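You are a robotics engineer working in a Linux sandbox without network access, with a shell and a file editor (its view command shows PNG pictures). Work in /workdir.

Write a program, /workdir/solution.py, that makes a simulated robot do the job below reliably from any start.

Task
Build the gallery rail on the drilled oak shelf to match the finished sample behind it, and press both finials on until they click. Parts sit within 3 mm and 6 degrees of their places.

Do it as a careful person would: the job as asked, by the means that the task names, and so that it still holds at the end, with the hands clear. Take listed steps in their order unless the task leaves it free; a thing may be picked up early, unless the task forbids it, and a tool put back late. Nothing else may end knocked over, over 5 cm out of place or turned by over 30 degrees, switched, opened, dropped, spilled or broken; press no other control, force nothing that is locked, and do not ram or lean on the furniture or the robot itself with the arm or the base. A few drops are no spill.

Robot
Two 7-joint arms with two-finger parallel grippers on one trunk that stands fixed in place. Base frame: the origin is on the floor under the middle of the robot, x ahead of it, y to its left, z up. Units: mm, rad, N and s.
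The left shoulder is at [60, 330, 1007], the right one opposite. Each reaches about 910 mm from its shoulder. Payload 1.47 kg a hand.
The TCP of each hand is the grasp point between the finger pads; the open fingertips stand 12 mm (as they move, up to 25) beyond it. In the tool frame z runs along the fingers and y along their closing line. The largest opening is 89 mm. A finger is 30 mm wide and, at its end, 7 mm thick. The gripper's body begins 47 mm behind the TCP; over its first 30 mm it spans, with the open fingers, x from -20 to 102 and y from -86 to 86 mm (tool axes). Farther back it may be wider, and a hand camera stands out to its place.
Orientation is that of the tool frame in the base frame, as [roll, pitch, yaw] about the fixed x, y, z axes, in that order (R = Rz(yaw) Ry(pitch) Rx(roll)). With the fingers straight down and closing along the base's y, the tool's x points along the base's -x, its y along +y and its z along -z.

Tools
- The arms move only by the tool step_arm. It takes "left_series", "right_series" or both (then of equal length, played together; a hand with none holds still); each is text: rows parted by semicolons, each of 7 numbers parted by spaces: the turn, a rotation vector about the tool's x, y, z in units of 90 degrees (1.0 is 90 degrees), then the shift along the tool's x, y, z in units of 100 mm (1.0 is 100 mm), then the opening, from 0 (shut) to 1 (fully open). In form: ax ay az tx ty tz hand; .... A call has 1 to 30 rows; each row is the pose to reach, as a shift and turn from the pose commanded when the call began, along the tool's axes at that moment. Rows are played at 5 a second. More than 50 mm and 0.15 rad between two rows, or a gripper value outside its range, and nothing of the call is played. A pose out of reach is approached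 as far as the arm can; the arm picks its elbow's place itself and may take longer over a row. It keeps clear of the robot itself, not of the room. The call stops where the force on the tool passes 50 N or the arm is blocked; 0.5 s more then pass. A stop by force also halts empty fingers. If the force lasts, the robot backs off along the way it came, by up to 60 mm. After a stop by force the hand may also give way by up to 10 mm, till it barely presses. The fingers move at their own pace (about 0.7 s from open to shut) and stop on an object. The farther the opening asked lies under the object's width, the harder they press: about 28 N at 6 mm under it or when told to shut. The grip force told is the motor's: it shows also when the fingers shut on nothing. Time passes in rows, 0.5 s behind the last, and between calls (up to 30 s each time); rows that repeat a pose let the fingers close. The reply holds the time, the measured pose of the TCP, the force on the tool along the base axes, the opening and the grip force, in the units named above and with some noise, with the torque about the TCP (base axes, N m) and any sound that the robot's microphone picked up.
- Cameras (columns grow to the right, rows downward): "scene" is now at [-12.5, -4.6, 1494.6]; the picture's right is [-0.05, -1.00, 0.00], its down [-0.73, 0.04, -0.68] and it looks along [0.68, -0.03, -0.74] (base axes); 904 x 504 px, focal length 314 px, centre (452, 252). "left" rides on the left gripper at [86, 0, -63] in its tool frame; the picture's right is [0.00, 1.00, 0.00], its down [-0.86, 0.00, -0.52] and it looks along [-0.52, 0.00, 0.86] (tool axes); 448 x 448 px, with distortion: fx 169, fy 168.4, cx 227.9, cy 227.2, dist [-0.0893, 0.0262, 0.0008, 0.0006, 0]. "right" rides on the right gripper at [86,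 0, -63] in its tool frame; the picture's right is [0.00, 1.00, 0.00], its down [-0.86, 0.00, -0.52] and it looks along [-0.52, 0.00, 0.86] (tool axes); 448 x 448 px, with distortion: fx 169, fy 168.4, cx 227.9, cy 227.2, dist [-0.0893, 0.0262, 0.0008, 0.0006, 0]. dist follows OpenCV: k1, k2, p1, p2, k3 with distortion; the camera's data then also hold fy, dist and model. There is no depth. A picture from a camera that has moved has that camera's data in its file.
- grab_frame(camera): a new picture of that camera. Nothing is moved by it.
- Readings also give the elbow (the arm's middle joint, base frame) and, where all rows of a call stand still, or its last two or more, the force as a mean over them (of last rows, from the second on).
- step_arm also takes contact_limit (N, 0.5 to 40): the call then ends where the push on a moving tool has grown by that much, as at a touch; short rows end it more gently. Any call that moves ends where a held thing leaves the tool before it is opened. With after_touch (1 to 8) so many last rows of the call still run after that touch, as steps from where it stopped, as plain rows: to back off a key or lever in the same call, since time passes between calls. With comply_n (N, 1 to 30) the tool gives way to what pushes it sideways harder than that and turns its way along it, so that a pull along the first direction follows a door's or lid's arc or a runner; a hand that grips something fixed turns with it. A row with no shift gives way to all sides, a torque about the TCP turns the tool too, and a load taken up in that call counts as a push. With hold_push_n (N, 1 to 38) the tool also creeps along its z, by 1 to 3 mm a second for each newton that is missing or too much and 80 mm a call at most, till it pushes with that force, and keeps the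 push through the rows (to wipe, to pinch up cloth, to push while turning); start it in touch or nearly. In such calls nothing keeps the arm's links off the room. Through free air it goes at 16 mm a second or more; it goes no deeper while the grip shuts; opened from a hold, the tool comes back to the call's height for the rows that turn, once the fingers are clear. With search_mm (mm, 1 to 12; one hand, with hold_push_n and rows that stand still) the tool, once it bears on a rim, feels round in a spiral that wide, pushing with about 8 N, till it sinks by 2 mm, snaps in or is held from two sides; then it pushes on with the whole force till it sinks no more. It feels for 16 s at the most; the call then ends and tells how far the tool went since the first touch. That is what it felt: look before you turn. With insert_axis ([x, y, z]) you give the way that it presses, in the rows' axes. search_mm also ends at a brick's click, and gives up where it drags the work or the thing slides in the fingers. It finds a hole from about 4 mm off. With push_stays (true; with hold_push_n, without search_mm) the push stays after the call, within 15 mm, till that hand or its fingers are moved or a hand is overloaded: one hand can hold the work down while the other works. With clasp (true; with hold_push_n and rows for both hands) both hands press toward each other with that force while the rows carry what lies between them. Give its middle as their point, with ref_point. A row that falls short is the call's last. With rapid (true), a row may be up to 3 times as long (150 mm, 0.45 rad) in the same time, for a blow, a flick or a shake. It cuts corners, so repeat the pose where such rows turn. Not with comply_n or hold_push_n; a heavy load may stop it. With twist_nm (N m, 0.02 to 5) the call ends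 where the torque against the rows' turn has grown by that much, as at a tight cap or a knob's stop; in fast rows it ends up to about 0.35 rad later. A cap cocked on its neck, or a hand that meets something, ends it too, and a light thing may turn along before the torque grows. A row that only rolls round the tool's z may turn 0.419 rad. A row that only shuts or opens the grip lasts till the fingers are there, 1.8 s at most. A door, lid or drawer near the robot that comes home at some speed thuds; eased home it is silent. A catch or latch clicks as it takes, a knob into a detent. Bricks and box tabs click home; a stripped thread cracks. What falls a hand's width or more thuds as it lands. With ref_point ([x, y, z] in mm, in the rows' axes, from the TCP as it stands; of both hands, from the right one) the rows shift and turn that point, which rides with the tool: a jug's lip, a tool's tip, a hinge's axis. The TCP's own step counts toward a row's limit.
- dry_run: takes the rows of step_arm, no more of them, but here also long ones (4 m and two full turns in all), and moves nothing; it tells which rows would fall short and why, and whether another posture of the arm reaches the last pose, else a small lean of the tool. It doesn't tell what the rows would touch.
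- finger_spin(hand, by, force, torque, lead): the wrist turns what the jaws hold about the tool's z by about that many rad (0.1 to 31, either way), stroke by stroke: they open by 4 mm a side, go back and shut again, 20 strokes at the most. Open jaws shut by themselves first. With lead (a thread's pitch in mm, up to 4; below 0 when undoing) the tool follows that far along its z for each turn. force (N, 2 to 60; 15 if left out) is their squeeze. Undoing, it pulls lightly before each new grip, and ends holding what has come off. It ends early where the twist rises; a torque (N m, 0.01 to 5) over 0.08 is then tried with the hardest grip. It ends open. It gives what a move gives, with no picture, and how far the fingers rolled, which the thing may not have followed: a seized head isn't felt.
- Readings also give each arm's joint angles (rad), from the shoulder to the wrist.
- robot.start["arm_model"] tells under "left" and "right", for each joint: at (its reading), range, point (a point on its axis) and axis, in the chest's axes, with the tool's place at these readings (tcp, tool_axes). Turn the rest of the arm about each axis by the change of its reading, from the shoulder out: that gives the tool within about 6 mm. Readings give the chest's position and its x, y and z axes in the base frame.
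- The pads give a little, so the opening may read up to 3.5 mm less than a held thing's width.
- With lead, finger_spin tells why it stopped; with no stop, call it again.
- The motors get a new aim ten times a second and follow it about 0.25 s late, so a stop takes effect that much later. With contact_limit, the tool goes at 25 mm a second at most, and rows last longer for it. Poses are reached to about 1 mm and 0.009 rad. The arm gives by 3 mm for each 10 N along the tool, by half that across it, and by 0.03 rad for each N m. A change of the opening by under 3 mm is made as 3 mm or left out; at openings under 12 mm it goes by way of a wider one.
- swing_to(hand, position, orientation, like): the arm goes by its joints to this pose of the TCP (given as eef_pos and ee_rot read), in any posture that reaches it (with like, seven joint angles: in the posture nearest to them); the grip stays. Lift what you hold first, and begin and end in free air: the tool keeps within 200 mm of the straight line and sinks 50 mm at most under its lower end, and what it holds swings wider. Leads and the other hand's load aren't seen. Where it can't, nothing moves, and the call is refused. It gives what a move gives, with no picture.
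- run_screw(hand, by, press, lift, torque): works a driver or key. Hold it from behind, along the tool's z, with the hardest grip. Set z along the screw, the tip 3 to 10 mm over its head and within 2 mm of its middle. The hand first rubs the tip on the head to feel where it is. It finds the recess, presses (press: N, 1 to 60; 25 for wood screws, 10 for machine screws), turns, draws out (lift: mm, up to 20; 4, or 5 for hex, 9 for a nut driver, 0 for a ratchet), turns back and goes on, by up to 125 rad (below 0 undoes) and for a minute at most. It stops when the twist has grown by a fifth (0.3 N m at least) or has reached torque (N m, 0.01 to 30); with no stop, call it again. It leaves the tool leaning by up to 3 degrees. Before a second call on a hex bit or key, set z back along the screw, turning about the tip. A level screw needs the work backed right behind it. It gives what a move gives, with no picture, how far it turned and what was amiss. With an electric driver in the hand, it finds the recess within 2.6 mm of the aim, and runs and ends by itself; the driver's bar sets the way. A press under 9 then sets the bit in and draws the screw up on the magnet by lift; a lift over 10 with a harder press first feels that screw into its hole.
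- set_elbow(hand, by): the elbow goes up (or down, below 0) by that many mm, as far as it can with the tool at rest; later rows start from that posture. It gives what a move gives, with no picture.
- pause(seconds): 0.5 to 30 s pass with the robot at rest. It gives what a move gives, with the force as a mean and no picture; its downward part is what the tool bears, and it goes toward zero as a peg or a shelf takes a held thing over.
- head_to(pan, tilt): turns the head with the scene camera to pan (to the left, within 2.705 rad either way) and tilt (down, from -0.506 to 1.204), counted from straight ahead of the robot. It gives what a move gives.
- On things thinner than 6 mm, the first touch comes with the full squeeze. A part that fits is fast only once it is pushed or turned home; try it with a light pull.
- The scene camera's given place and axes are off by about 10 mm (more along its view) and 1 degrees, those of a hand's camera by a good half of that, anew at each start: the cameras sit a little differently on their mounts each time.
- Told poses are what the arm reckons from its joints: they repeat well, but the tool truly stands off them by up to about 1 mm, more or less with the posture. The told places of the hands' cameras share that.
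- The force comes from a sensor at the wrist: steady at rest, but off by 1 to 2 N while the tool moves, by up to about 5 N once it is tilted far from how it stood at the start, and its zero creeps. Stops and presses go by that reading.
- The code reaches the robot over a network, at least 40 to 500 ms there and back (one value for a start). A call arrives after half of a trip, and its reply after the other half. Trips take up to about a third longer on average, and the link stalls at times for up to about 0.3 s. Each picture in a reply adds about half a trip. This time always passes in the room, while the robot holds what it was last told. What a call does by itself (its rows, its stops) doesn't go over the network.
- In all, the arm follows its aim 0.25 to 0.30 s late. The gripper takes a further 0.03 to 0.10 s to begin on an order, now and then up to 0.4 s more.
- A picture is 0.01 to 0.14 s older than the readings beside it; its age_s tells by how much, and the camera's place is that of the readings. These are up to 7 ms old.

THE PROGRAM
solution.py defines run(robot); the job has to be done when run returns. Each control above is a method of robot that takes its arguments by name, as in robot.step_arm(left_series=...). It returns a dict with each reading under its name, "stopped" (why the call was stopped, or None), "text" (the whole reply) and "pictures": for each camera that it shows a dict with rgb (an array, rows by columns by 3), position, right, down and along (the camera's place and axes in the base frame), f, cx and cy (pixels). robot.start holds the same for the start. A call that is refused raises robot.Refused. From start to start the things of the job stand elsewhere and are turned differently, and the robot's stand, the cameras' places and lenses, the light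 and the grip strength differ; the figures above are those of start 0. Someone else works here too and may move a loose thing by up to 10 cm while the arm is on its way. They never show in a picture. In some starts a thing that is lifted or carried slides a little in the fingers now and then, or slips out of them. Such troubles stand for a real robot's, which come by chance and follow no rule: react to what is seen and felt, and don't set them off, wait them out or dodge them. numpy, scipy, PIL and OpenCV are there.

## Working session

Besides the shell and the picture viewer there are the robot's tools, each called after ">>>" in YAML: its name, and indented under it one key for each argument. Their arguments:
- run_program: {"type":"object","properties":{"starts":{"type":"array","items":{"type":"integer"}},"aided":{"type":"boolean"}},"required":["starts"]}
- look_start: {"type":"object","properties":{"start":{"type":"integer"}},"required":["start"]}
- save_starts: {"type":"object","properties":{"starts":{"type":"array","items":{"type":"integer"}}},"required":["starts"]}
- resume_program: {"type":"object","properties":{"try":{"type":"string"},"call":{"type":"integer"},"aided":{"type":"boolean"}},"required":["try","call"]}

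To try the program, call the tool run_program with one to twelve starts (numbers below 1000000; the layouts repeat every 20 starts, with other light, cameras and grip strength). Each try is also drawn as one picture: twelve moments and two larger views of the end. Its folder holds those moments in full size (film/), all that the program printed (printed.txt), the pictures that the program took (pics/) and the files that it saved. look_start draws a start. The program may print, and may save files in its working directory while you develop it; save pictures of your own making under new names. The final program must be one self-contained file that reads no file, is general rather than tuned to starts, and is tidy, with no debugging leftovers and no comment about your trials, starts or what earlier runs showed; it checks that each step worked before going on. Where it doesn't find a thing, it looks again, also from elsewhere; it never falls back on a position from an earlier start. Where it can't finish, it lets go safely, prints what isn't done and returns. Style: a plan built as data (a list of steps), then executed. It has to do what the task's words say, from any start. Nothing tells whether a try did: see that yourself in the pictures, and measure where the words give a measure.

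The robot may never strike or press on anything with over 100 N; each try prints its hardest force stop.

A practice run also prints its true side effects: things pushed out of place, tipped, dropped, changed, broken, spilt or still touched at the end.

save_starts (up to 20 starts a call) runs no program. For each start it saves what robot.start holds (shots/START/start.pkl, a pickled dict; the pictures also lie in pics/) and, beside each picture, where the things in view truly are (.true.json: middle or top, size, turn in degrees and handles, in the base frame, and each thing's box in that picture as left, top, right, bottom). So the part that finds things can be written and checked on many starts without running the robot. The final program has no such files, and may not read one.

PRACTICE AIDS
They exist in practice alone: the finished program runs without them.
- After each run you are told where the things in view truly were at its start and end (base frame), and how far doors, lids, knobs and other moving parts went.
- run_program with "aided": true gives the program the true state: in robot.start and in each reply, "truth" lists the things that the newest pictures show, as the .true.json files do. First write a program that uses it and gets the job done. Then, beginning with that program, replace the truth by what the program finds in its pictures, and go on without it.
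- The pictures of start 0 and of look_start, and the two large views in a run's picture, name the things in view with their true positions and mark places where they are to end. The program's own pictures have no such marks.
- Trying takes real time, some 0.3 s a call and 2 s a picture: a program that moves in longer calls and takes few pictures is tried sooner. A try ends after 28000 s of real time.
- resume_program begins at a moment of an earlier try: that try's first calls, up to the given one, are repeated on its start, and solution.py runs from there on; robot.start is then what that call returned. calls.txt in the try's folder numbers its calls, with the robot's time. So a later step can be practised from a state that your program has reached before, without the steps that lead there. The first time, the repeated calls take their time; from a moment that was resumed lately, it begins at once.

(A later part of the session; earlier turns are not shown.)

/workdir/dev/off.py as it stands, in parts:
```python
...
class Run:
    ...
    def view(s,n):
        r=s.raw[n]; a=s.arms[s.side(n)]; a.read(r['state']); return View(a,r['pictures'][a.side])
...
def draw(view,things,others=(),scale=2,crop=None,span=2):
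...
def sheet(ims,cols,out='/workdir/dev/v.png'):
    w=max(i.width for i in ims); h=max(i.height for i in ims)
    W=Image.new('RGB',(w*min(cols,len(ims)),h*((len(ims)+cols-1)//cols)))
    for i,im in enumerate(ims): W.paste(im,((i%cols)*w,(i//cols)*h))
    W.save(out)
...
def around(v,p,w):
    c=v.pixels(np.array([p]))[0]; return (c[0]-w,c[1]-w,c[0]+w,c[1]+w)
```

```bash
cd /workdir; cat dev/src/70_work.py dev/src/90_run.py; cat dev/shim.py dev/make.sh dev/t_stats.py dev/t_res.py
```

```text
# ---------------------------------------------------------------- handling

HOVER = 55.0
ENTRY = {SPINDLE: 10.0, POST: 10.0, SHORT_RAIL: 24.0, LONG_RAIL: 17.0, FINIAL: 10.0}


class Builder(Bench):
    """Moves parts to their places."""

    # ------------------------------------------------------------ choosing how

    def hindrance(self, arm, tools, thing, around):
        """How awkward each of a stack of tool poses is for holding a thing: reach, wrist and room for the hand."""
        cost = np.maximum(arm.strain(tools), arm.strain(raised(tools, HOVER)))
        cost[cost > 1.5] = np.inf
        width = thing.kind.width
        shut = place(tools, np.vstack([corners(box) for box in hand_boxes(width)]))
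        clear = shut[..., 2] - self.table
        for base in (self.shelf, self.rack):
            clear = np.minimum(clear, box_distance(place(inv(base.pose), shut), base.kind.boxes))
        cost[(clear[:, :64].min(axis=1) < 1.2) | (clear[:, 64:].min(axis=1) < 6)] = np.inf
        left = np.isfinite(cost)
        solid = np.vstack([place(other.pose, other.kind.skin) for other in self.others(thing)])
        cells = AREA[0] + CELL * 4 * np.argwhere(self.clutter[::4, ::4] & ~ndimage.binary_erosion(self.clutter[::4, ::4]))
        unknown = np.vstack([np.c_[cells, np.full(len(cells), self.table + height)] for height in (50, 100, 150)])
        for points, least, wanted in ((solid, 1.5, 8.0), (unknown, -np.inf, 12.0)):
            points = points[norm(points[:, :2] - around[:2], axis=1) < 200]
            if len(points) and left.any():
                gap = box_distance(place(inv(tools[left]), points), hand_boxes(width + OPEN_BY)).min(axis=1)
                cost[left] += np.where(gap < least, np.inf, np.minimum(np.maximum(0, 1 - gap / wanted) ** 2, 3))
        return cost

    def access(self, thing, spot, ways):
        """For each arm and grip, the best pose of the tool with the thing at a spot, and its hindrance."""
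        tools = standings(spot)[None] @ np.array([way.local for way in ways])[:, None]
        costs, poses = [], []
        for arm in self.arms:
            cost = self.hindrance(arm, tools.reshape(-1, 4, 4), thing, spot.middle).reshape(tools.shape[:2])
            cost += (arm.posture(tools)[2] / 200) ** 2
            costs.append(cost.min(axis=1))
            poses.append(tools[np.arange(len(ways)), cost.argmin(axis=1)])
        return np.array(costs), np.array(poses)

    def stops(self, thing):
        """Where a part can be set down on its way, to be taken anew."""
        kind = thing.kind
        if kind is LONG_RAIL:
            height = PEG_BODY + RAIL_HEIGHT * 0.75
            return [Thing(kind, frame((x, 5, height), 90, 1.1), self.shelf) for x in (0, 30, 55)]
        if kind is SHORT_RAIL:
            spots = [Thing(kind, frame((18 * np.cos(np.radians(yaw)) ** 2, y, 0), yaw), self.shelf)
                     for y in (-72, 0, 72) for yaw in range(0, 360, 30)]
            return [spot for spot in spots if self.is_free(spot, thing)]
        if kind is FINIAL:
            points = np.array([(x, y, self.table) for x in (540, 590) for y in (-80, 0, 80)])
            return [Thing(kind, frame(point)) for point in points[self.room(points, thing) > 35]]
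        spots = [Thing(kind, frame(hole), self.shelf) for hole in SHELF.holes]
        return [spot for spot in spots if self.is_free(spot, thing)]

    def is_free(self, spot, thing):
        solid = [place(other.pose, other.kind.skin) for other in self.others(thing) if other.kind in PARTS]
        return box_distance(place(inv(spot.pose), np.vstack(solid)), spot.kind.boxes).min() > 6

    def route(self, things, goals, stops):
        """The first leg of the easiest way for one of the things to one of the goals."""
        best = (np.inf, None)
        for lying in {is_lying(thing) for thing in things}:
            group = [thing for thing in things if is_lying(thing) == lying]
            ways = grips(group[0].kind, lying)
            drawback = np.array([way.cost for way in ways])
            ends = [(goal, 0.0, self.access(group[0], goal, ways)) for goal in goals]
            starts = [(thing, self.access(thing, thing, ways)) for thing in group]
            for relay in (False, True):
                if relay and best[0] > RELAY_COST:
                    onward = grips(group[0].kind, False)
                    final = np.min([self.access(group[0], goal, onward)[0] for goal in goals], axis=0)
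                    final = final + [way.cost for way in onward]
                    ends = []
                    for stop in stops(group[0]):
                        there = self.access(group[0], stop, onward)
                        rest = RELAY_COST + (there[0] + final).min()
                        if lying:
                            there = self.access(group[0], tipped(stop) if stop.kind is FINIAL else stop, ways)
                        ends.append((stop, rest, there))
                for (thing, (take_cost, takes)), (end, rest, (leave_cost, leaves)) in itertools.product(starts, ends):
                    cost = take_cost + leave_cost + drawback + rest
                    index = np.unravel_index(np.argmin(cost), cost.shape)
                    if cost[index] < best[0]:
                        take = inv(thing.pose) @ takes[index]
                        goal = Thing(end.kind, end.local, end.carrier)
                        goal.put(leaves[index] @ inv(take), end.carrier)
                        best = (cost[index], Leg(self.arms[index[0]], thing, take, goal, end))
        if best[1] is None:
            raise Trouble(f"no way to bring the {things[0].kind.name} to its place")
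        leg = best[1]  #D
        note("route %.2f" % best[0], leg.arm.side, leg.thing.kind.name, leg.thing.middle, tool_angles(leg.thing.pose @ leg.take), "grip", leg.take[:3, 3], "->", leg.goal.middle, tool_angles(leg.goal.pose @ leg.take), "final" if leg.leave in goals else "relay")  #D
        return best[1]

    # ------------------------------------------------------------ taking

    def pick(self, arm, thing, grip):
        kind = thing.kind
        self.use(arm)
        arm.travel(raised(thing.pose @ grip, HOVER), self.floor, FULL_GAP)
        views = [arm.look()]
        pegged = kind in (SPINDLE, POST) and thing.carrier
        if thing.carrier and not self.refresh(thing.carrier, views):
            raise Trouble(f"the {thing.carrier.kind.name} is not where it was")
        if not pegged and not self.refresh(thing, views, LOOSE):
            raise Trouble(f"the {kind.name} is not where it was")
        goal = thing.pose @ grip
        above = max(place(thing.pose, kind.corners)[:, 2].max() - place(goal, PAD)[:, 2].min(), 0) + 4
        arm.follow([raised(goal, above + 8)], kind.width + OPEN_BY, stride=15)
        arm.settle(raised(goal, above), PAD.mean(axis=0), 0.6)
        if not arm.rise(goal[2, 3] - arm.pose[2, 3], stride=5, contact_limit=6):
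            note("touched at", arm.pose[2, 3] - goal[2, 3], arm.force)  #D
            if arm.pose[2, 3] - goal[2, 3] > 3.5:
                raise Trouble(f"the fingers met something above the {kind.name}")
            arm.rise(1.5)
        arm.grip(0)
        note("gripped", arm.opening, arm.force, steps_of(inv(goal) @ arm.pose))  #D
        if not kind.width - 2.5 < arm.opening < kind.width + 6:
            raise Trouble(f"the fingers did not close on the {kind.name}")
        thing.put(thing.pose, arm)
        arm.load = thing
        arm.follow([raised(arm.aim, 4), raised(arm.aim, 14), raised(arm.aim, 40)])

    def check_load(self, arm, goal):
        """Looks at the held part against bare table near its goal, to learn how it sits in the fingers."""
        thing = arm.load
        above = raised(goal.pose, self.floor - place(goal.pose, thing.kind.corners)[:, 2].min())
        high = above @ inv(thing.local)
        eye, points = (high @ arm.mount)[:3, 3], place(above, thing.kind.skin[::7])
        behind = eye + (points - eye) * (eye[2] - self.table) / (eye[2] - points[:, 2:])
        shifts = np.array([(x, y, 0) for x in range(-300, 101, 12) for y in range(-240, 241, 12)], float)
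        poses = np.tile(high, (len(shifts), 1, 1))
        poses[:, :3, 3] += shifts
        room = self.room((behind + shifts[:, None]).reshape(-1, 3), thing).reshape(len(shifts), -1)
        cost = norm(shifts, axis=1) + 100 * arm.strain(poses) + 25 * np.maximum(0, 16 - room).mean(axis=1)
        arm.travel(poses[np.argmin(cost)], self.floor)
        view = arm.look()
        pivot = view.tool @ frame((0, 0, fingertip(thing.kind.width) - 9))
        fits = [fit(thing, [view], self.others(thing), spread, pivot) for spread in IN_HAND]
        for pose, share in fits:  #D
            note("in hand", steps_of(inv(pivot) @ pose @ inv(thing.pose) @ pivot), share, "at", shifts[np.argmin(cost)])  #D
        pose, share = fits[0] if fits[0][1] > fits[1][1] - 0.15 else fits[1]
        if share > 0.5:
            thing.put(pose, arm)

    # ------------------------------------------------------------ putting

    def sink(self, arm, depth):
        """Lowers the load gently by up to depth, going where a chamfer pushes it, until it bears squarely."""
        arm.follow([arm.aim], rest=2)
        bottom, zero, tries, lowest = arm.pose[2, 3] - depth, arm.force, 0, np.inf
        while tries < 3 and not arm.rise(bottom - arm.aim[2, 3], stride=1, contact_limit=2):
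            arm.rise(-2, rest=2)
            push = arm.force - zero
            note("   sink", arm.pose[2, 3] - bottom - depth, push, arm.reply[arm.side + "_wrist_torque"])  #D
            tries, lowest = tries + 1 if arm.pose[2, 3] > lowest - 0.5 else 0, min(lowest, arm.pose[2, 3])
            if norm(push[:2]) > max(0.6, 0.33 * push[2]):
                arm.follow([frame((*unit(push[:2]), 1)) @ arm.aim])
            elif push[2] > 1.2:
                return

    def put_down(self, arm, goal, entry):
        """Lowers the load onto its place; entry is the height above it at which pins and holes first meet."""
        thing = arm.load
        for attempt, shift in enumerate(RETRIES):
            if attempt % 4 == 0:
                self.check_load(arm, goal)
                arm.travel(raised(goal.pose @ inv(thing.local), HOVER), self.floor)
                if goal.carrier and not self.refresh(goal.carrier, [arm.look()]):
                    raise Trouble("the shelf is not where it was")
                if thing.kind in (SPINDLE, POST):
                    aside = 8 * unit((goal.carrier.middle - goal.middle) * [1, 1, 0])
                    arm.follow([frame(aside + (0, 0, entry + 10)) @ goal.pose @ inv(thing.local)])
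                    self.sink(arm, 16)
                    note("flat at", thing.pose[2, 3] - goal.pose[2, 3])  #D
                    thing.put(raised(thing.pose, goal.pose[2, 3] + entry - thing.pose[2, 3]), arm)
                    arm.rise(6)
            key = place(thing.local, np.array([[0, 0, thing.kind.foot]]))[0]
            pose = frame((*shift, 0)) @ goal.pose @ inv(thing.local)
            arm.settle(raised(pose, entry + 4), key, 0.4 if entry else 2, 0.15 if thing.kind is LONG_RAIL else 0.4)
            before = steps_of(inv(goal.pose) @ thing.pose)  #D
            self.sink(arm, entry + 9)
            for wiggle in WIGGLES + [None]:
                height = thing.pose[2, 3] - goal.pose[2, 3]
                note("put", np.array(shift), "from", before, "to", steps_of(inv(goal.pose) @ thing.pose), arm.opening)  #D
                if height < 4:
                    return
                if wiggle is None or height > entry - 1.8:
                    break
                arm.follow([frame((*wiggle, 3)) @ arm.aim])
                self.sink(arm, height + 6)
            arm.rise(entry + 6 - height)
        raise Trouble(f"the {thing.kind.name} would not go onto its place")

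    def let_go(self, arm, spot):
        thing, arm.load = arm.load, None
        thing.local, thing.carrier = spot.local, spot.carrier
        arm.aim[2, 3] = arm.pose[2, 3]
        arm.grip(thing.kind.width + OPEN_BY)
        arm.rise(45)

    def bring(self, kind, goals, done):
        """Brings a part of a kind that is not yet done to one of the goal poses on the shelf."""
        goals = [Thing(kind, goal, self.shelf) for goal in goals]
        things = [thing for thing in self.things if thing.kind is kind and thing not in done]
        for _ in range(4):
            leg = self.route(things, goals, self.stops)
            final = leg.leave in goals
            self.pick(leg.arm, leg.thing, leg.take)
            self.put_down(leg.arm, leg.goal, ENTRY[kind] if final or kind in (SPINDLE, POST) else 0.0)
            self.let_go(leg.arm, leg.leave)
            things = [leg.thing]
            if final and kind is FINIAL:
                self.press(leg.thing)
            if final:
                return leg.thing
        raise Trouble(f"the {kind.name} did not reach its place")

    def press(self, finial):
        """Presses on a finial's top with the shut fingers, which are held over it as the arm bends, until it clicks."""
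        leans = np.arange(0, 41, 5)
        ways = [Grip(tool((0, 0, 17), 0, lean) @ frame((0, 0, -7 - fingertip(0))), 0.0) for lean in leans]
        cost, poses = self.access(finial, finial, ways)
        index = np.unravel_index(np.argmin(cost + (leans / 25) ** 2), cost.shape)
        arm, pose = self.arms[index[0]], poses[index]
        self.use(arm)
        arm.travel(raised(pose, 30), self.floor, 0)
        arm.settle(raised(pose, 7), PAD.mean(axis=0), 0.8)
        arm.follow([arm.aim], rest=2)
        zero, clicked = arm.force, False
        while not clicked and arm.aim[2, 3] > pose[2, 3] - 60 and arm.force[2] - zero[2] < 44:
            drift, step = (arm.pose - pose)[:2, 3], 3 if arm.force[2] - zero[2] < 36 else 1.5
            moved = arm.follow([frame((*-0.5 * drift, -step)) @ arm.aim], rest=2)
            clicked = any(sound in arm.reply.get("heard", "") for sound in ("snap", "click"))
            note("press", tool_angles(pose), arm.aim[2, 3] - pose[2, 3], arm.pose[:3, 3] - pose[:3, 3], arm.force - zero, arm.opening)  #D
            if not moved:
                break
        arm.follow([raised(pose, 5), raised(pose, 40)], stride=10)
        if not clicked:
            raise Trouble("a finial did not click")


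OPEN_BY, RELAY_COST = 16.0, 2.0
PAD = np.array([[-15.0, 0, 25], [15, 0, 25]])
IN_HAND = np.array([[0.6, 0.8, 0.6, 0.3, 0.7, 0.3], [2, 0.8, 2, 0.3, 8, 0.3]])
WIGGLES = [(1, 0), (-1, 1), (-1, -1), (1, -1)]
RETRIES = np.vstack([(0, 0), 2 * RING[::8], (0, 0), 2 * RING[4::8], 3.6 * RING[::3]])


# ---------------------------------------------------------------- the job

def make_plan(bench):
    """The steps, as (what is done, kind of part, its possible poses on the shelf)."""
    holes = sorted(SHELF.holes, key=lambda hole: -norm(place(bench.shelf.pose, hole[None])[0] - bench.rack.middle))
    is_corner = [hole[0] < 0 and abs(hole[1]) > 150 for hole in holes]
    plan = [("stand a post", POST, [frame(hole)]) if corner else ("stand a spindle", SPINDLE, [frame(hole)])
            for hole, corner in zip(holes, is_corner)]
    plan += [("lay a short rail", SHORT_RAIL, [frame((0, y, PEG_BODY))]) for y in (-180, 180)]
    plan += [("lay the long rail", LONG_RAIL, [frame((-62, 0, PEG_BODY), yaw) for yaw in (90, -90)])]
    plan += [("press a finial on", FINIAL, [frame((-62, y, PEG_BODY + RAIL_HEIGHT))]) for y in (-180, 180)]
    return plan


def run(robot):
    robot = _Log(robot)  #D
    builder, done = Builder(robot), []
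    try:
        builder.survey()
        for name, kind, goals in make_plan(builder):
            note("=====", name, goals[0][:3, 3])  #D
            done.append(builder.bring(kind, goals, done))
    except Trouble as trouble:
        print("Not done:", trouble)
    else:
        for arm in builder.arms:
            arm.park(builder.floor)
    robot.dump()  #D


# ======================= dev shim =======================
import pickle as _pk, time as _time
np.set_printoptions(precision=2, suppress=True, linewidth=170)
class _Log:
    def __init__(s, robot):
        s._r = robot; s.start = robot.start; s.Refused = robot.Refused; s.n = 0; s.last = robot.start; s.calls = 0; s.truth = robot.start.get('truth'); s.moves=[]
    def __getattr__(s, name):
        f = getattr(s._r, name)
        def g(**kw):
            d = f(**kw); s.calls += 1
            if d.get('truth') is not None: s.truth = d['truth']
            if name == 'grab_frame':
                st = {k: v for k, v in s.last.items() if k not in ('pictures', 'truth', 'arm_model')}
                _pk.dump({'pictures': d['pictures'], 'state': st, 'truth': d.get('truth'), 'calls': s.calls}, open('v%03d.pkl' % s.n, 'wb')); s.n += 1
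            elif 'left_eef_pos' in d:
                s.last = d
                s.moves.append((s.calls, name, kw, {k: v for k, v in d.items() if k not in ('pictures', 'arm_model')}))
                extra = {k: v for k, v in d.items() if not k.startswith(('left', 'right', 'chest', 'head', 'time', 'text', 'pictures', 'truth', 'stop'))}
                if extra: note('   extra', extra)
                if d['stopped'] and 'as much as was asked' not in d['stopped']: note('   STOP', d['stopped'][:90])
            return d
        return g
    def dump(s): _pk.dump(s.moves, open('moves.pkl', 'wb'))
_LOG=[None]
_oi=_Log.__init__
def _ni(s,r): _oi(s,r); _LOG[0]=s
_Log.__init__=_ni
def note(*a):
    L=_LOG[0]
    a=[('%.2f'%x if isinstance(x,(float,np.floating)) else x) for x in a]
    if L is None: print(*a); return
    with open('log.txt','a') as f: print('[c%d v%d t%.0f]'%(L.calls,L.n,L.last['time']),*a,file=f)
def _kinds(): return {k.name:k for k in (SPINDLE,POST,FINIAL,SHORT_RAIL,LONG_RAIL,SHELF,RACK)}
def checkpoint(b):
    L=_LOG[0]
    if L is None: return
    objs=list(b.arms)+list(b.things)
    class P(_pk.Pickler):
        def persistent_id(s,o):
            if isinstance(o,(Turned,Plank)): return ('kind',o.name)
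            if isinstance(o,_Log): return ('robot',0)
            if isinstance(o,type) and o.__name__ in ('Arm','Thing','Builder','View'): return ('class',o.__name__)
            return None
        def reducer_override(s,o):
            if isinstance(o,(Arm,Thing,Builder,View)):
                d=dict(o.__dict__)
                if 'reply' in d: d['reply']={k:v for k,v in d['reply'].items() if k not in ('pictures','truth')}
                import copyreg
                return (copyreg._reconstructor,(type(o),object,None),d)
            return NotImplemented
    with open('ck%04d.pkl'%(L.calls+getattr(L,'base',0) if 'base' in L.__dict__ else L.calls),'wb') as f: P(f).dump(b)
def restore(path,robot):
    class U(_pk.Unpickler):
        def persistent_load(s,p):
            return _kinds()[p[1]] if p[0]=='kind' else robot if p[0]=='robot' else globals()[p[1]]
    b=U(open(path,'rb')).load()
    if isinstance(robot,_Log):
        robot.calls=int(path[-8:-4]); robot.last=max((a.reply for a in b.arms),key=lambda r:r['time'])
    return b
def bare_arm(robot,side):
    S0=_pk.load(open('/workdir/shots/0/start.pkl','rb')); real=robot.start
    robot.start=S0; a=Arm(robot,side); robot.start=real
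    a.read(robot.pause(seconds=0.5)); a.aim=a.pose; a.gap=0
    return a
def true_near(arm):
    T=arm.robot.grab_frame(camera=arm.side)['truth']; T=T['things'] if isinstance(T,dict) else T
    t=min([t for t in T if 'shelf' not in t['name']],key=lambda t:np.linalg.norm(np.array(t['centre'])-arm.pose[:3,3]))
    return '%s %s tilt %s rel %s shelf %s'%(t['name'],t['centre'],t['tilt'],np.array(t['centre'])-arm.pose[:3,3],T[0]['centre'])
#!/bin/bash
cd /workdir
if [ "$1" = final ]; then cat dev/src/*.py | grep -v '#D$' > solution.py; else cat dev/src/*.py dev/shim.py $1 > solution.py; fi
python -c "import ast;ast.parse(open('solution.py').read())" && wc -l solution.py

def run(robot):
    robot = _Log(robot)
    builder, done = Builder(robot), []
    builder.done=done
    try:
        builder.survey()
        for name, kind, goals in make_plan(builder):
            note("=====", name, goals[0][:3, 3]); checkpoint(builder)
            done.append(builder.bring(kind, goals, done))
    except Trouble as trouble:
        print("Not done:", trouble); note("TROUBLE", trouble); checkpoint(builder)
        try:
            for arm in builder.arms:
                if arm.load: builder.things.remove(arm.load); arm.load=None; arm.rise(30); arm.grip(40)
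            for arm in builder.arms: builder.overview(arm)
            T=robot.truth; T=T['things'] if isinstance(T,dict) else T
            for t in T:
                if t['tilt']>10 and 'finial' not in t['name']:
                    note(t['name'],t['centre'],t['tilt'],t['yaw']); c=np.array(t['centre'])
                    arm=builder.arms[int(c[1]<0)]
                    for d in (-40,40): builder.look_from(arm,c+(0,d,170))
        except Trouble as t: print(t)
    else:
        for arm in builder.arms:
            arm.park(builder.floor)
    finally:
        robot.dump()

def run(robot):
    robot = _Log(robot)
    builder = restore(CK, robot); done = builder.done
    try:
        for name, kind, goals in make_plan(builder)[len(done):]:
            note("=====", name, goals[0][:3, 3]); checkpoint(builder)
            done.append(builder.bring(kind, goals, done))
    except Trouble as trouble:
        print("Not done:", trouble, [a.reply['stopped'] for a in builder.arms])
    else:
        for arm in builder.arms:
            arm.park(builder.floor)
    finally:
        robot.dump()
```

```bash
cd /workdir/runs; for s in 2 7 10 14 18 100; do echo "=== $s"; grep -v "sink\|extra" 017_start$s/log.txt | tail -16 | cut -c1-200; done
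```

```text
=== 2
[c378 v39 t633] ===== stand a post [-62. 180.   0.]
[c378 v39 t633] route 0.00 left post [724.62 507.64 788.03] [10.24 12.    0.01] grip [-5.14 -0.91 48.54] -> [682.58 269.51 790.92] [-9.79 12.04  0.08] final
[c380 v40 t637] refresh rack [-0.23 -1.22 -0.01  0.    0.    0.08] 0.99
[c384 v40 t645] gripped 19.20 [-1.2  0.3 -0.2] [ 0.02  0.14  0.48 -0.07 -0.02  0.12]
[c387 v41 t651] in hand [ 0.09  0.51  0.2   0.12 -0.21  0.03] 0.90 at [36. 36.  0.]
[c387 v41 t651] in hand [ 0.21  0.51  0.1   0.13 -0.28  0.03] 0.92 at [36. 36.  0.]
[c389 v42 t654] refresh shelf [ 0.16 -0.34 -0.01 -0.    0.   -0.08] 0.99
[c403 v42 t674] flat at 9.97
[c414 v42 t692] put [0. 0.] from [-0.07 -0.25 13.8  -0.1  -0.1   0.04] to [ 0.11 -0.19 -0.01 -0.1  -0.1   0.15] 19.20
[c416 v42 t695] ===== lay a short rail [   0. -180.   46.]
[c416 v42 t695] route 0.05 right short rail [ 710.03 -292.08  746.24] [ 7.72 15.03  0.  ] grip [ 3.51  0.   30.12] -> [745.83 -90.63 813.45] [ 0.14 15.04  0.08] final
[c420 v43 t703] refresh short rail [-0.33  0.09 -0.22  0.   -0.01  0.04] 0.99
[c424 v43 t709] gripped 20.00 [ 0.  -0.5  0. ] [-0.21  0.18 -0.86 -0.17 -0.09 -0.15]
[c425 v43 t711]    STOP stopped in row 3 (right hand): the held thing left the tool; the commanded pose is now the
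[c425 v43 t711] TROUBLE the short rail slipped out of the fingers
[c426 v43 t712]    STOP stopped in row 1 (right hand): the held thing left the tool; the commanded pose is now the
=== 7
[c22 v8 t41] shelf [724.66 -44.76 767.07   0.34   0.42  -5.89] 0.98
[c30 v12 t57] calibrated right [718.1  -47.86 761.23   0.01  -0.06  -5.81] 0.95 [ 77.01  -1.   -60.48 -24.6  -23.74  87.57]
[c30 v12 t57] rack [700.24 334.75 757.75   0.    -0.     0.  ] 0.98
[c30 v12 t57] peg light [ 84.2   88.55  98.86 101.77  49.95  82.02  83.95  86.63  71.74  38.39]
[c30 v12 t57] found? long rail 0.77 [542.99   1.34 739.47  -0.02   0.03  88.5 ] 0.99
[c30 v12 t57] found? short rail 0.96 [ 700.31 -360.41  739.58   -0.     -0.03   -9.94] 0.98
[c30 v12 t57] found? short rail 0.88 [ 688.22 -297.05  739.33   -0.      0.01    0.21] 0.98
[c30 v12 t57] found? finial 1.00 [ 575.45 -290.58  740.64    0.      0.01    6.86] 0.92
[c30 v12 t57] found? finial 0.99 [ 585.51 -242.49  749.7  -106.91   30.87  110.71] 0.93
[c30 v12 t57] ===== stand a spindle [  60. -180.    0.]
[c30 v12 t57] route 1.44 right spindle [676.25 262.75 780.74] [60. 41.  0.] grip [ -8.21 -14.23  51.9 ] -> [ 759.14 -233.37  784.39] [44.23 41.03 -0.11] final
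[c32 v13 t67] refresh rack [-0.53  0.69  0.03  0.   -0.   -0.08] 0.97
[c36 v13 t74] gripped 13.00 [ 0.5  0.7 -0.2] [-0.99  0.59  1.37 -0.21  0.02 -0.14]
[c38 v13 t79]    STOP stopped in row 12 (right hand): the held thing left the tool; the commanded pose is now th
[c38 v13 t79] TROUBLE the spindle slipped out of the fingers
[c52 v17 t101] turned spindle [735.0, -127.0, 769.0] 90 147.00
=== 10
[c286 v38 t455] in hand [ 0.14  0.47  0.12 -0.06  0.14 -0.01] 0.94 at [-48.   0.   0.]
[c286 v38 t455] in hand [ 0.16  0.47  0.18 -0.06  0.13 -0.01] 0.94 at [-48.   0.   0.]
[c288 v39 t457] refresh shelf [-0.19 -0.13  0.01  0.    0.   -0.04] 0.98
[c292 v39 t465] flat at 9.94
[c297 v39 t474] put [0. 0.] from [-0.14  0.18 13.8   0.08  0.15  0.19] to [ 0.14  0.61 -0.1   0.08  0.15  0.19] 12.60
[c299 v39 t476] ===== stand a spindle [  60. -180.    0.]
[c299 v39 t476] route 0.00 left spindle [723.64 421.69 781.68] [ 9.98 12.    0.  ] grip [-5.13 -0.9  57.5 ] -> [724.57 245.39 784.47] [-7.34 11.94  0.  ] final
[c301 v40 t479] refresh rack [ 0.1  -0.36  0.04 -0.    0.   -0.06] 0.99
[c306 v40 t485] gripped 12.90 [0.6 0.6 0.6] [ 0.08 -0.2  -0.49  0.03 -0.02 -0.27]
[c309 v41 t489] in hand [ 0.06 -0.04  0.08  0.01  0.17  0.  ] 0.98 at [-12.   0.   0.]
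[c309 v41 t489] in hand [-0.39 -0.05  0.   -0.    0.72  0.  ] 0.97 at [-12.   0.   0.]
[c311 v42 t491] refresh shelf [-0.26 -0.28  0.01  0.   -0.   -0.09] 0.99
[c315 v42 t498] flat at 10.05
[c330 v42 t517] put [0. 0.] from [ 0.32  0.25 14.1  -0.17 -0.08  0.12] to [-0.18 -0.12 -0.1  -0.17 -0.08  0.18] 12.90
[c332 v42 t520] ===== lay a short rail [   0. -180.   46.]
[c332 v42 t520] TROUBLE no way to bring the short rail to its place
=== 14
[c16 v6 t28] calibrated left [ 767.43    3.02  760.96   -0.09    0.06 -169.53] 0.94 [ 89.84   0.84 -71.19 -24.31 -24.3   87.24]
[c22 v8 t36] shelf [ 773.04    3.55  779.54    0.22    0.4  -169.33] 0.98
[c30 v12 t50] calibrated right [ 766.42    3.8   760.91   -0.04    0.06 -169.47] 0.96 [ 76.3   -3.15 -49.13 -24.72 -24.43  87.52]
[c30 v12 t50] rack [699.72 335.25 758.65  -0.    -0.01   0.14] 0.79
[c30 v12 t50] peg light [ 81.6   91.35 106.44 116.8   53.77  88.68  88.12 101.01  75.98  50.91]
[c30 v12 t50] found? long rail 0.86 [563.96  -7.69 739.58   0.03   0.03 -98.02] 0.99
[c30 v12 t50] found? short rail 0.98 [ 725.5  -375.48  739.7     0.01    0.05   -1.2 ] 0.99
[c30 v12 t50] found? short rail 0.91 [ 749.83 -308.89  739.64    0.01   -0.03   -2.2 ] 0.98
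[c30 v12 t50] found? finial 1.00 [ 581.19 -338.72  740.85    0.01   -0.     -8.34] 0.98
[c30 v12 t50] found? finial 1.00 [ 595.57 -256.72  740.97    0.01    0.     -0.75] 0.99
[c30 v12 t50] ===== stand a post [-62. 180.   0.]
[c30 v12 t50] route 2.51 left post [675.54 407.19 788.64] [60.14  5.01 -0.  ] grip [-1.09 -1.9  49.  ] -> [675.7  169.15 791.16] [-19.53   5.06  -0.04] relay
[c34 v13 t62] refresh rack [ 0.27 -0.1  -0.01 -0.   -0.   -0.08] 0.94
[c39 v13 t70] gripped 19.20 [ 0.  -0.4  0.2] [-0.17 -0.17  0.42 -0.02  0.09 -0.15]
[c41 v13 t73]    STOP stopped in row 4 (left hand): the held thing left the tool; the commanded pose is now the 
[c41 v13 t73] TROUBLE the post slipped out of the fingers
=== 18
[c325 v42 t515] refresh shelf [ 0.11 -0.09 -0.01 -0.   -0.    0.03] 0.98
[c329 v42 t524] flat at 10.37
[c344 v42 t543] put [0. 0.] from [ 0.17  0.44 14.1  -0.09 -0.12 -0.03] to [-0.69 -0.12 -0.12 -0.32  0.06  0.04] 19.60
[c346 v42 t546] ===== lay a short rail [   0. -180.   46.]
[c346 v42 t546] route 0.02 right short rail [ 769.75 -421.52  747.1 ] [-6.32 15.03 -0.  ] grip [ 3.51 -0.   30.12] -> [ 744.57 -238.78  813.15] [-0.02 15.    0.03] final
[c350 v43 t553] refresh short rail [-0.55  0.07 -1.17 -0.   -0.03  0.12] 0.99
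[c354 v43 t559] gripped 19.90 [ 0.3 -0.8 -0.6] [ 0.11 -0.34  0.   -0.   -0.27  0.09]
[c357 v44 t563] in hand [ 0.38 -0.58 -0.81  0.07 -0.57 -0.13] 0.97 at [  0. -60.   0.]
[c357 v44 t563] in hand [ 0.45 -0.58 -0.91  0.07 -0.6  -0.13] 0.97 at [  0. -60.   0.]
[c359 v45 t565] refresh shelf [-0.17 -0.01  0.   -0.    0.    0.18] 0.99
[c363 v45 t575] put [0. 0.] from [-0.04  0.17 27.41 -0.11  0.17 -0.06] to [ 0.3   0.26  1.02 -0.11  0.28 -0.06] 19.90
[c365 v45 t578] ===== lay a short rail [  0. 180.  46.]
[c365 v45 t578] route 1.96 right short rail [ 717.22 -335.3   746.29] [21.26 35.03 -0.  ] grip [-36.11  -0.    31.16] -> [743.99 121.21 813.31] [ 0.15 35.    0.03] final
[c367 v46 t581] refresh short rail [-0.74  0.12 -0.33  0.   -0.01  0.07] 0.99
[c371 v46 t587] gripped 0.00 [ 0.3 -0.9 -0.6] [-0.19 -0.13 -0.25  0.02 -0.14  0.11]
[c371 v46 t587] TROUBLE the fingers did not close on the short rail
=== 100
[c30 v12 t51] ===== stand a spindle [  60. -180.    0.]
[c30 v12 t51] route 1.40 right spindle [675.52 264.48 780.97] [59.77 41.    0.01] grip [ -8.2  -14.23  51.9 ] -> [ 804.82 -189.48  784.22] [49.84 41.14  0.15] final
[c32 v13 t60] refresh rack [ 0.98 -0.95  0.    0.    0.    0.5 ] 0.99
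[c36 v13 t66] gripped 12.80 [-0.2  0.  -0.2] [-0.83 -0.02  1.03  0.03  0.08 -0.01]
[c39 v14 t71] in hand [ 0.37 -0.31  0.45 -0.02 -0.05 -0.03] 0.62 at [  0. -48.   0.]
[c39 v14 t71] in hand [-0.19 -0.31  1.31 -0.02 -0.37 -0.02] 0.70 at [  0. -48.   0.]
[c41 v15 t73] refresh shelf [-0.54 -0.6   0.03 -0.01  0.    0.3 ] 0.96
[c55 v15 t91] flat at 9.64
[c64 v15 t103] put [0. 0.] from [ 0.06  0.06 13.85 -0.26  0.01 -0.2 ] to [-0.39  0.23 -0.11  0.11 -0.26 -0.18] 12.80
[c66 v15 t106] ===== stand a spindle [   0. -180.    0.]
[c66 v15 t106] route 1.60 left spindle [725.12 263.55 780.98] [50.27 41.    0.01] grip [-10.55 -12.59  51.9 ] -> [ 745.15 -189.82  784.13] [-49.86  41.13   0.14] final
[c70 v16 t114] refresh rack [-1.26  1.14  0.03  0.    0.   -0.37] 0.94
[c75 v16 t121] gripped 12.80 [ 0.  -0.1  0.5] [ 0.29  0.39 -0.14 -0.02 -0.1  -0.1 ]
[c77 v16 t124]    STOP stopped in row 7 (left hand): the held thing left the tool; the commanded pose is now the 
[c77 v16 t124] TROUBLE the spindle slipped out of the fingers
[c89 v20 t142] turned spindle [680.0, 134.0, 769.0] 90 -30.00
```

```bash
cd /workdir; cat dev/off.py dev/view.py dev/mv.py dev/held.py dev/o5.py; ls runs/017_start7 | head -80 | tr '\n' ' '; nproc; free -g
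```

```text
import sys,glob,pickle,time
sys.path.insert(0,'/workdir/dev')
src=''.join(open(f).read() for f in sorted(glob.glob('/workdir/dev/src/*.py')))
exec(compile(src+open('/workdir/dev/shim.py').read(),'core','exec'))
from PIL import Image, ImageDraw
np.set_printoptions(precision=2,suppress=True,linewidth=170)
class FakeRobot:
    def __init__(s,start): s.start=start
S0=pickle.load(open('/workdir/shots/0/start.pkl','rb'))
class Run:
    def __init__(s,d):
        s.d=d; s.arms={}; s.raw={}
        for f in sorted(glob.glob(d+'/v*.pkl')):
            r=pickle.load(open(f,'rb')); n=int(f[-7:-4]); s.raw[n]=r
            side=list(r['pictures'])[0]
            if side!='scene' and side not in s.arms:
                st=dict(r['state']); st['pictures']=r['pictures']; st['arm_model']=S0['arm_model']
                s.arms[side]=Arm(FakeRobot(st),side)
    def side(s,n): return list(s.raw[n]['pictures'])[0]
    def view(s,n):
        r=s.raw[n]; a=s.arms[s.side(n)]; a.read(r['state']); return View(a,r['pictures'][a.side])
    def truth(s,n=0):
        T=s.raw[n]['truth']; return T['things'] if isinstance(T,dict) else T
def draw(view,things,others=(),scale=2,crop=None,span=2):
    im=Image.fromarray(np.clip(view.rgb*1.4,0,255).astype(np.uint8))
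    l,t=0,0
    if crop is not None:
        l,t=int(crop[0]),int(crop[1]); im=im.crop(tuple(int(c) for c in crop))
    im=im.resize((im.width*scale,im.height*scale),Image.BICUBIC); D=ImageDraw.Draw(im)
    for th in things:
        m=find_edges(view,th,th.pose,[o for o in others if o is not th],span)
        if m is None: continue
        for p,n,o,c in zip(m.pixels,m.normals,m.offsets,m.clear):
            q=(p-[l,t]+0.5)*scale; D.ellipse([q[0]-.8,q[1]-.8,q[0]+.8,q[1]+.8],fill=(0,255,255) if c else (255,0,0))
            if c and scale>3:
                q=(p+n*o-[l,t]+0.5)*scale; D.point([q[0],q[1]],fill=(255,255,0))
    return im
def sheet(ims,cols,out='/workdir/dev/v.png'):
    w=max(i.width for i in ims); h=max(i.height for i in ims)
    W=Image.new('RGB',(w*min(cols,len(ims)),h*((len(ims)+cols-1)//cols)))
    for i,im in enumerate(ims): W.paste(im,((i%cols)*w,(i//cols)*h))
    W.save(out)
def calib(r,ns):
    t=r.truth()[0]; V=[r.view(n) for n in ns]
    sh=Thing(SHELF,frame((*t['centre'][:2],761),t['yaw']+90))
    sh.local,share=fit(sh,V,[],np.array([10,10,10,.2,.2,5]),spans=(14,8,4,2,2),mount_spread=np.array([8,8,15,1,1,1]))
    return sh
def around(v,p,w):
    c=v.pixels(np.array([p]))[0]; return (c[0]-w,c[1]-w,c[0]+w,c[1]+w)
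import sys, pickle, numpy as np
from PIL import Image, ImageDraw
def load(f):
    if f.endswith('.png'): return Image.open(f).convert('RGB')
    d=pickle.load(open(f,'rb'))
    p=d['pictures'] if 'pictures' in d else {'x':d}
    return Image.fromarray(list(p.values())[0]['rgb'])
def sheet(files, scale=2, cols=2, crop=None, rot=True, out='dev/v.png'):
    ims=[]
    for f in files:
        im=load(f)
        if crop: im=im.crop(crop)
        if rot: im=im.rotate(180)
        im=im.resize((int(im.width*scale),int(im.height*scale)),Image.BICUBIC)
        ImageDraw.Draw(im).text((4,4),f.split('/')[-1],fill=(255,255,0))
        ims.append(im)
    w=max(i.width for i in ims); h=max(i.height for i in ims)
    W=Image.new('RGB',(w*min(cols,len(ims)),h*((len(ims)+cols-1)//cols)))
    for i,im in enumerate(ims): W.paste(im,((i%cols)*w,(i//cols)*h))
    W.save(out)
if __name__=='__main__':
    import argparse
    a=argparse.ArgumentParser(); a.add_argument('f',nargs='+'); a.add_argument('-s',type=float,default=2); a.add_argument('-c',type=int,default=2); a.add_argument('--crop'); a.add_argument('--norot',action='store_true'); a.add_argument('-o',default='dev/v.png')
    a=a.parse_args()
    sheet(a.f,a.s,a.c,tuple(map(int,a.crop.split(','))) if a.crop else None,not a.norot,a.o)
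import sys,pickle,numpy as np
np.set_printoptions(precision=2,suppress=True,linewidth=200)
M=pickle.load(open(sys.argv[1]+'/moves.pkl','rb'))
a,b=int(sys.argv[2]),int(sys.argv[3]); full=len(sys.argv)>4
for c,name,kw,d in M:
    if a<=c<=b:
        s='left' if ('left_series' in kw or kw.get('hand')=='left') else 'right'
        n=kw.get(s+'_series','').count(';')+1
        print(c,name,s,'rows',n,{k:v for k,v in kw.items() if 'series' not in k},'t',d['time'],'pos',d[s+'_eef_pos'],'F',d[s+'_ft_force'],'T',d[s+'_wrist_torque'],'op',d[s+'_opening'],'stop',d['stopped'])
        if full: print('    ',[l for l in d['text'].split('\n') if not l.startswith(('left_','right_','chest','head','time'))], d[s+'_joint angles'])
import pickle,sys,numpy as np
np.set_printoptions(precision=1,suppress=True,linewidth=200)
for n in map(int,sys.argv[2:]):
    r=pickle.load(open(sys.argv[1]+'/v%03d.pkl'%n,'rb'))
    T=r['truth']; T=T['things'] if isinstance(T,dict) else T
    s=list(r['pictures'])[0]; p=r['state'][s+'_eef_pos']
    t=min([t for t in T if 'shelf' not in t['name']],key=lambda t:np.linalg.norm(np.array(t['centre'])-p))
    print(n,s,p,r['state'][s+'_opening'],t['name'],t['centre'],{k:v for k,v in t.items() if k in('tilt','yaw')},np.array(t['centre'])-p)
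from off import *
# plan-only test on true layouts
import json
def world(i):
    S=pickle.load(open(f'shots/{i}/start.pkl','rb')); b=Builder(FakeRobot(S))
    T=json.load(open(f'shots/{i}/pics/000_scene.true.json'))['things']
    t=T[0]; b.shelf=Thing(SHELF,frame((*t['centre'][:2],761),t['yaw']+90))
    pegs=[t for t in T if 'spindle' in t['name'] or 'post' in t['name']]
    y=max(t['centre'][1] for t in pegs)-72
    b.rack=Thing(RACK,frame((700,y,758))); b.things=[b.shelf,b.rack]+[Thing(POST if h[1]>70 else SPINDLE,frame(h),b.rack) for h in RACK_HOLES]
    for t in T:
        c=(*t['centre'][:2],740)
        if 'short' in t['name']: b.things.append(Thing(SHORT_RAIL,frame(c,t['yaw']+90)))
        if 'long' in t['name']: b.things.append(Thing(LONG_RAIL,frame(c,t['yaw'])))
        if 'finial' in t['name']: b.things.append(Thing(FINIAL,frame(c)))
    b.clutter=np.zeros((202,640),bool); b.clutter[182:,:165]=1
    return b
if __name__=='__main__':
  for i in map(int,sys.argv[1:]):
    b=world(i); done=[]; t0=time.time(); print('LAYOUT',i,len(b.things))
    for name,kind,goals in make_plan(b):
        goals=[Thing(kind,g,b.shelf) for g in goals]; things=[t for t in b.things if t.kind is kind and t not in done]
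        try:
            for k in range(3):
                leg=b.route(things,goals,b.stops); leg.thing.local,leg.thing.carrier=leg.goal.local,leg.goal.carrier; things=[leg.thing]
                if leg.leave in goals: done.append(leg.thing); break
        except Trouble as e: print('FAIL',name,e)
    print('%.0fs'%(time.time()-t0))
calls.txt ck0030.pkl ck0038.pkl film film.png log.txt moves.pkl pics printed.txt solution.py v000.pkl v001.pkl v002.pkl v003.pkl v004.pkl v005.pkl v006.pkl v007.pkl v008.pkl v009.pkl v010.pkl v011.pkl v012.pkl v013.pkl v014.pkl v015.pkl v016.pkl v017.pkl v018.pkl 2
               total        used        free      shared  buff/cache   available
Mem:               3           0           3           0           0           3
Swap:              0           0           0
```

```bash
cd /workdir; python dev/view.py runs/017_start7/v01{4,6,7,8}.pkl runs/017_start100/v0{17,19,20,21}.pkl -s 1 -c 4; python dev/view.py runs/017_start18/v04{2,4,5}.pkl runs/017_start18/v04{6,7,8,9}.pkl runs/017_start2/v046.pkl -s 1 -c 4 -o dev/v2.png
```

```text
(no output)
```

View /workdir/dev/v.png

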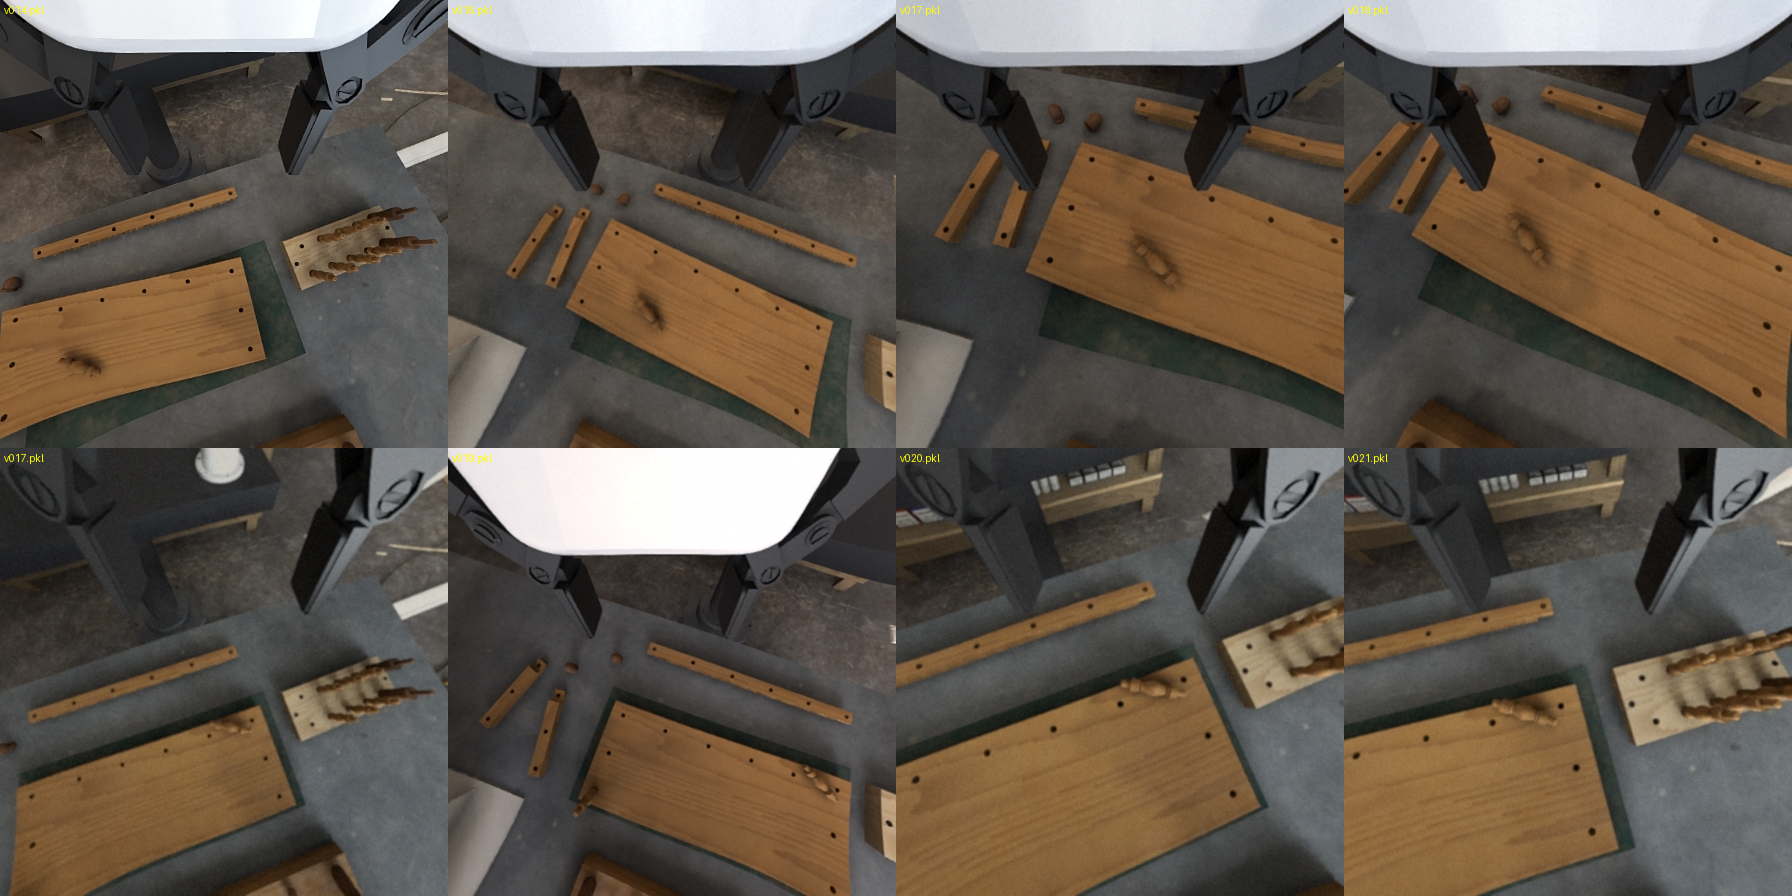

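View /workdir/dev/v2.png

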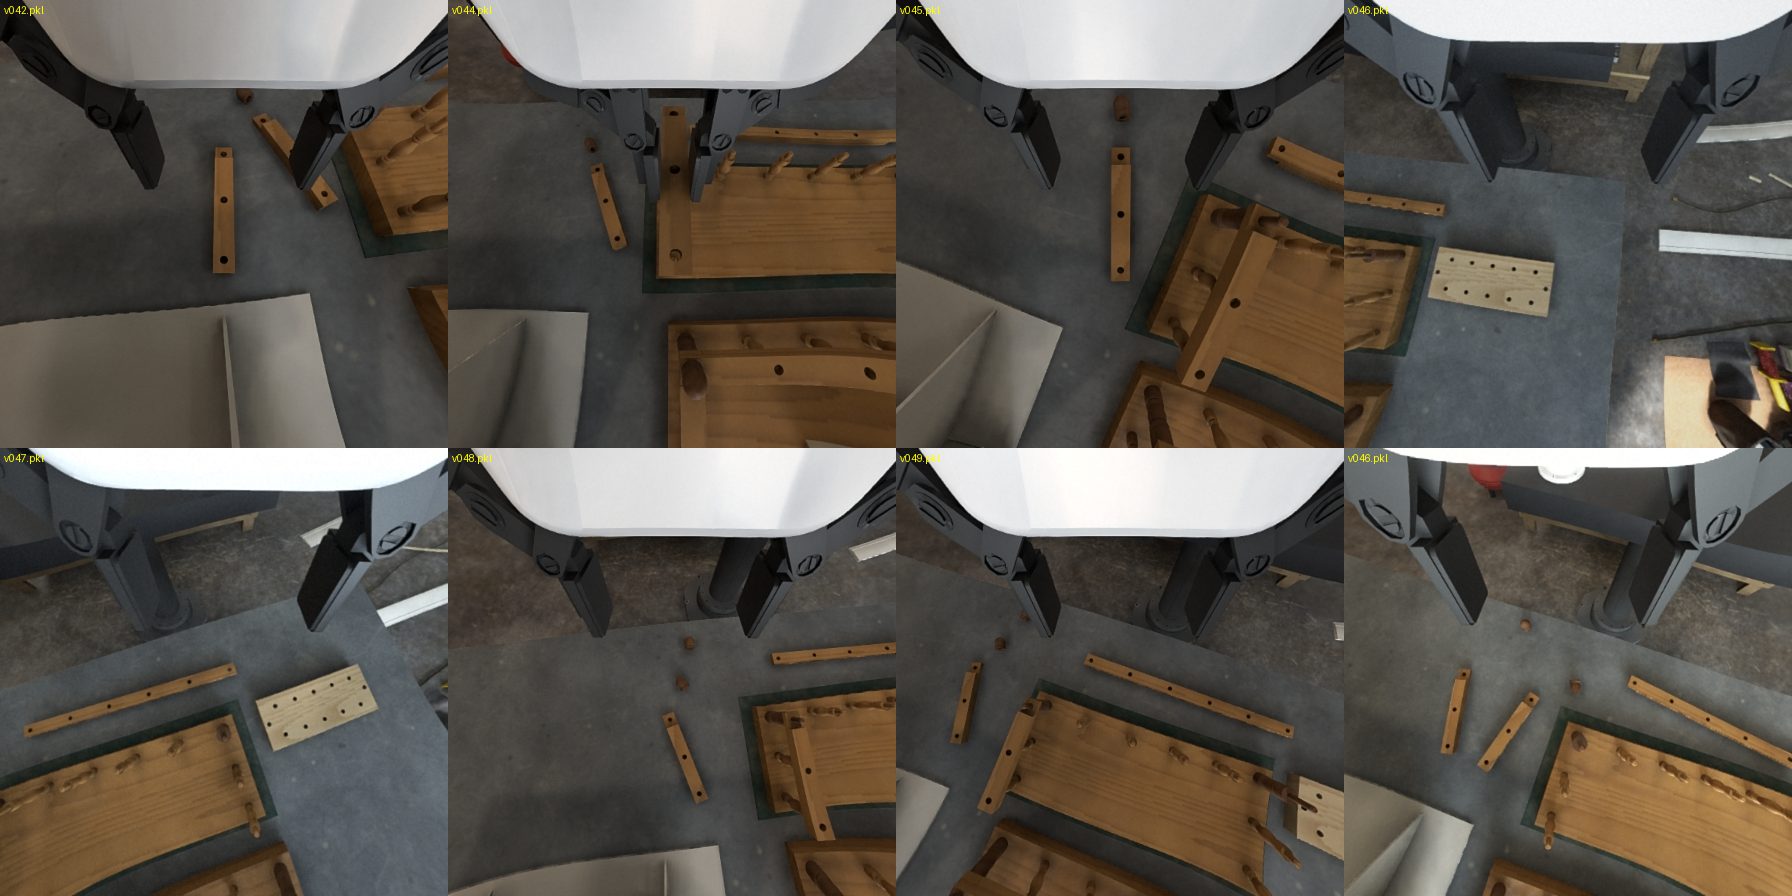

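```bash
cd /workdir/dev; cat > o7.py <<'E'
from off import *
ims=[]
for d,ns,p in (('017_start7',(14,16,17,18),(735,-127,769)),('017_start100',(17,19,20,21),(680,134,769))):
    r=Run('/workdir/runs/'+d)
    for n in ns:
        v=r.view(n); ims.append(draw(v,[],scale=5,crop=np.round(around(v,p,45))))
sheet(ims,4)
E
python o7.py
```

```text
(no output)
```

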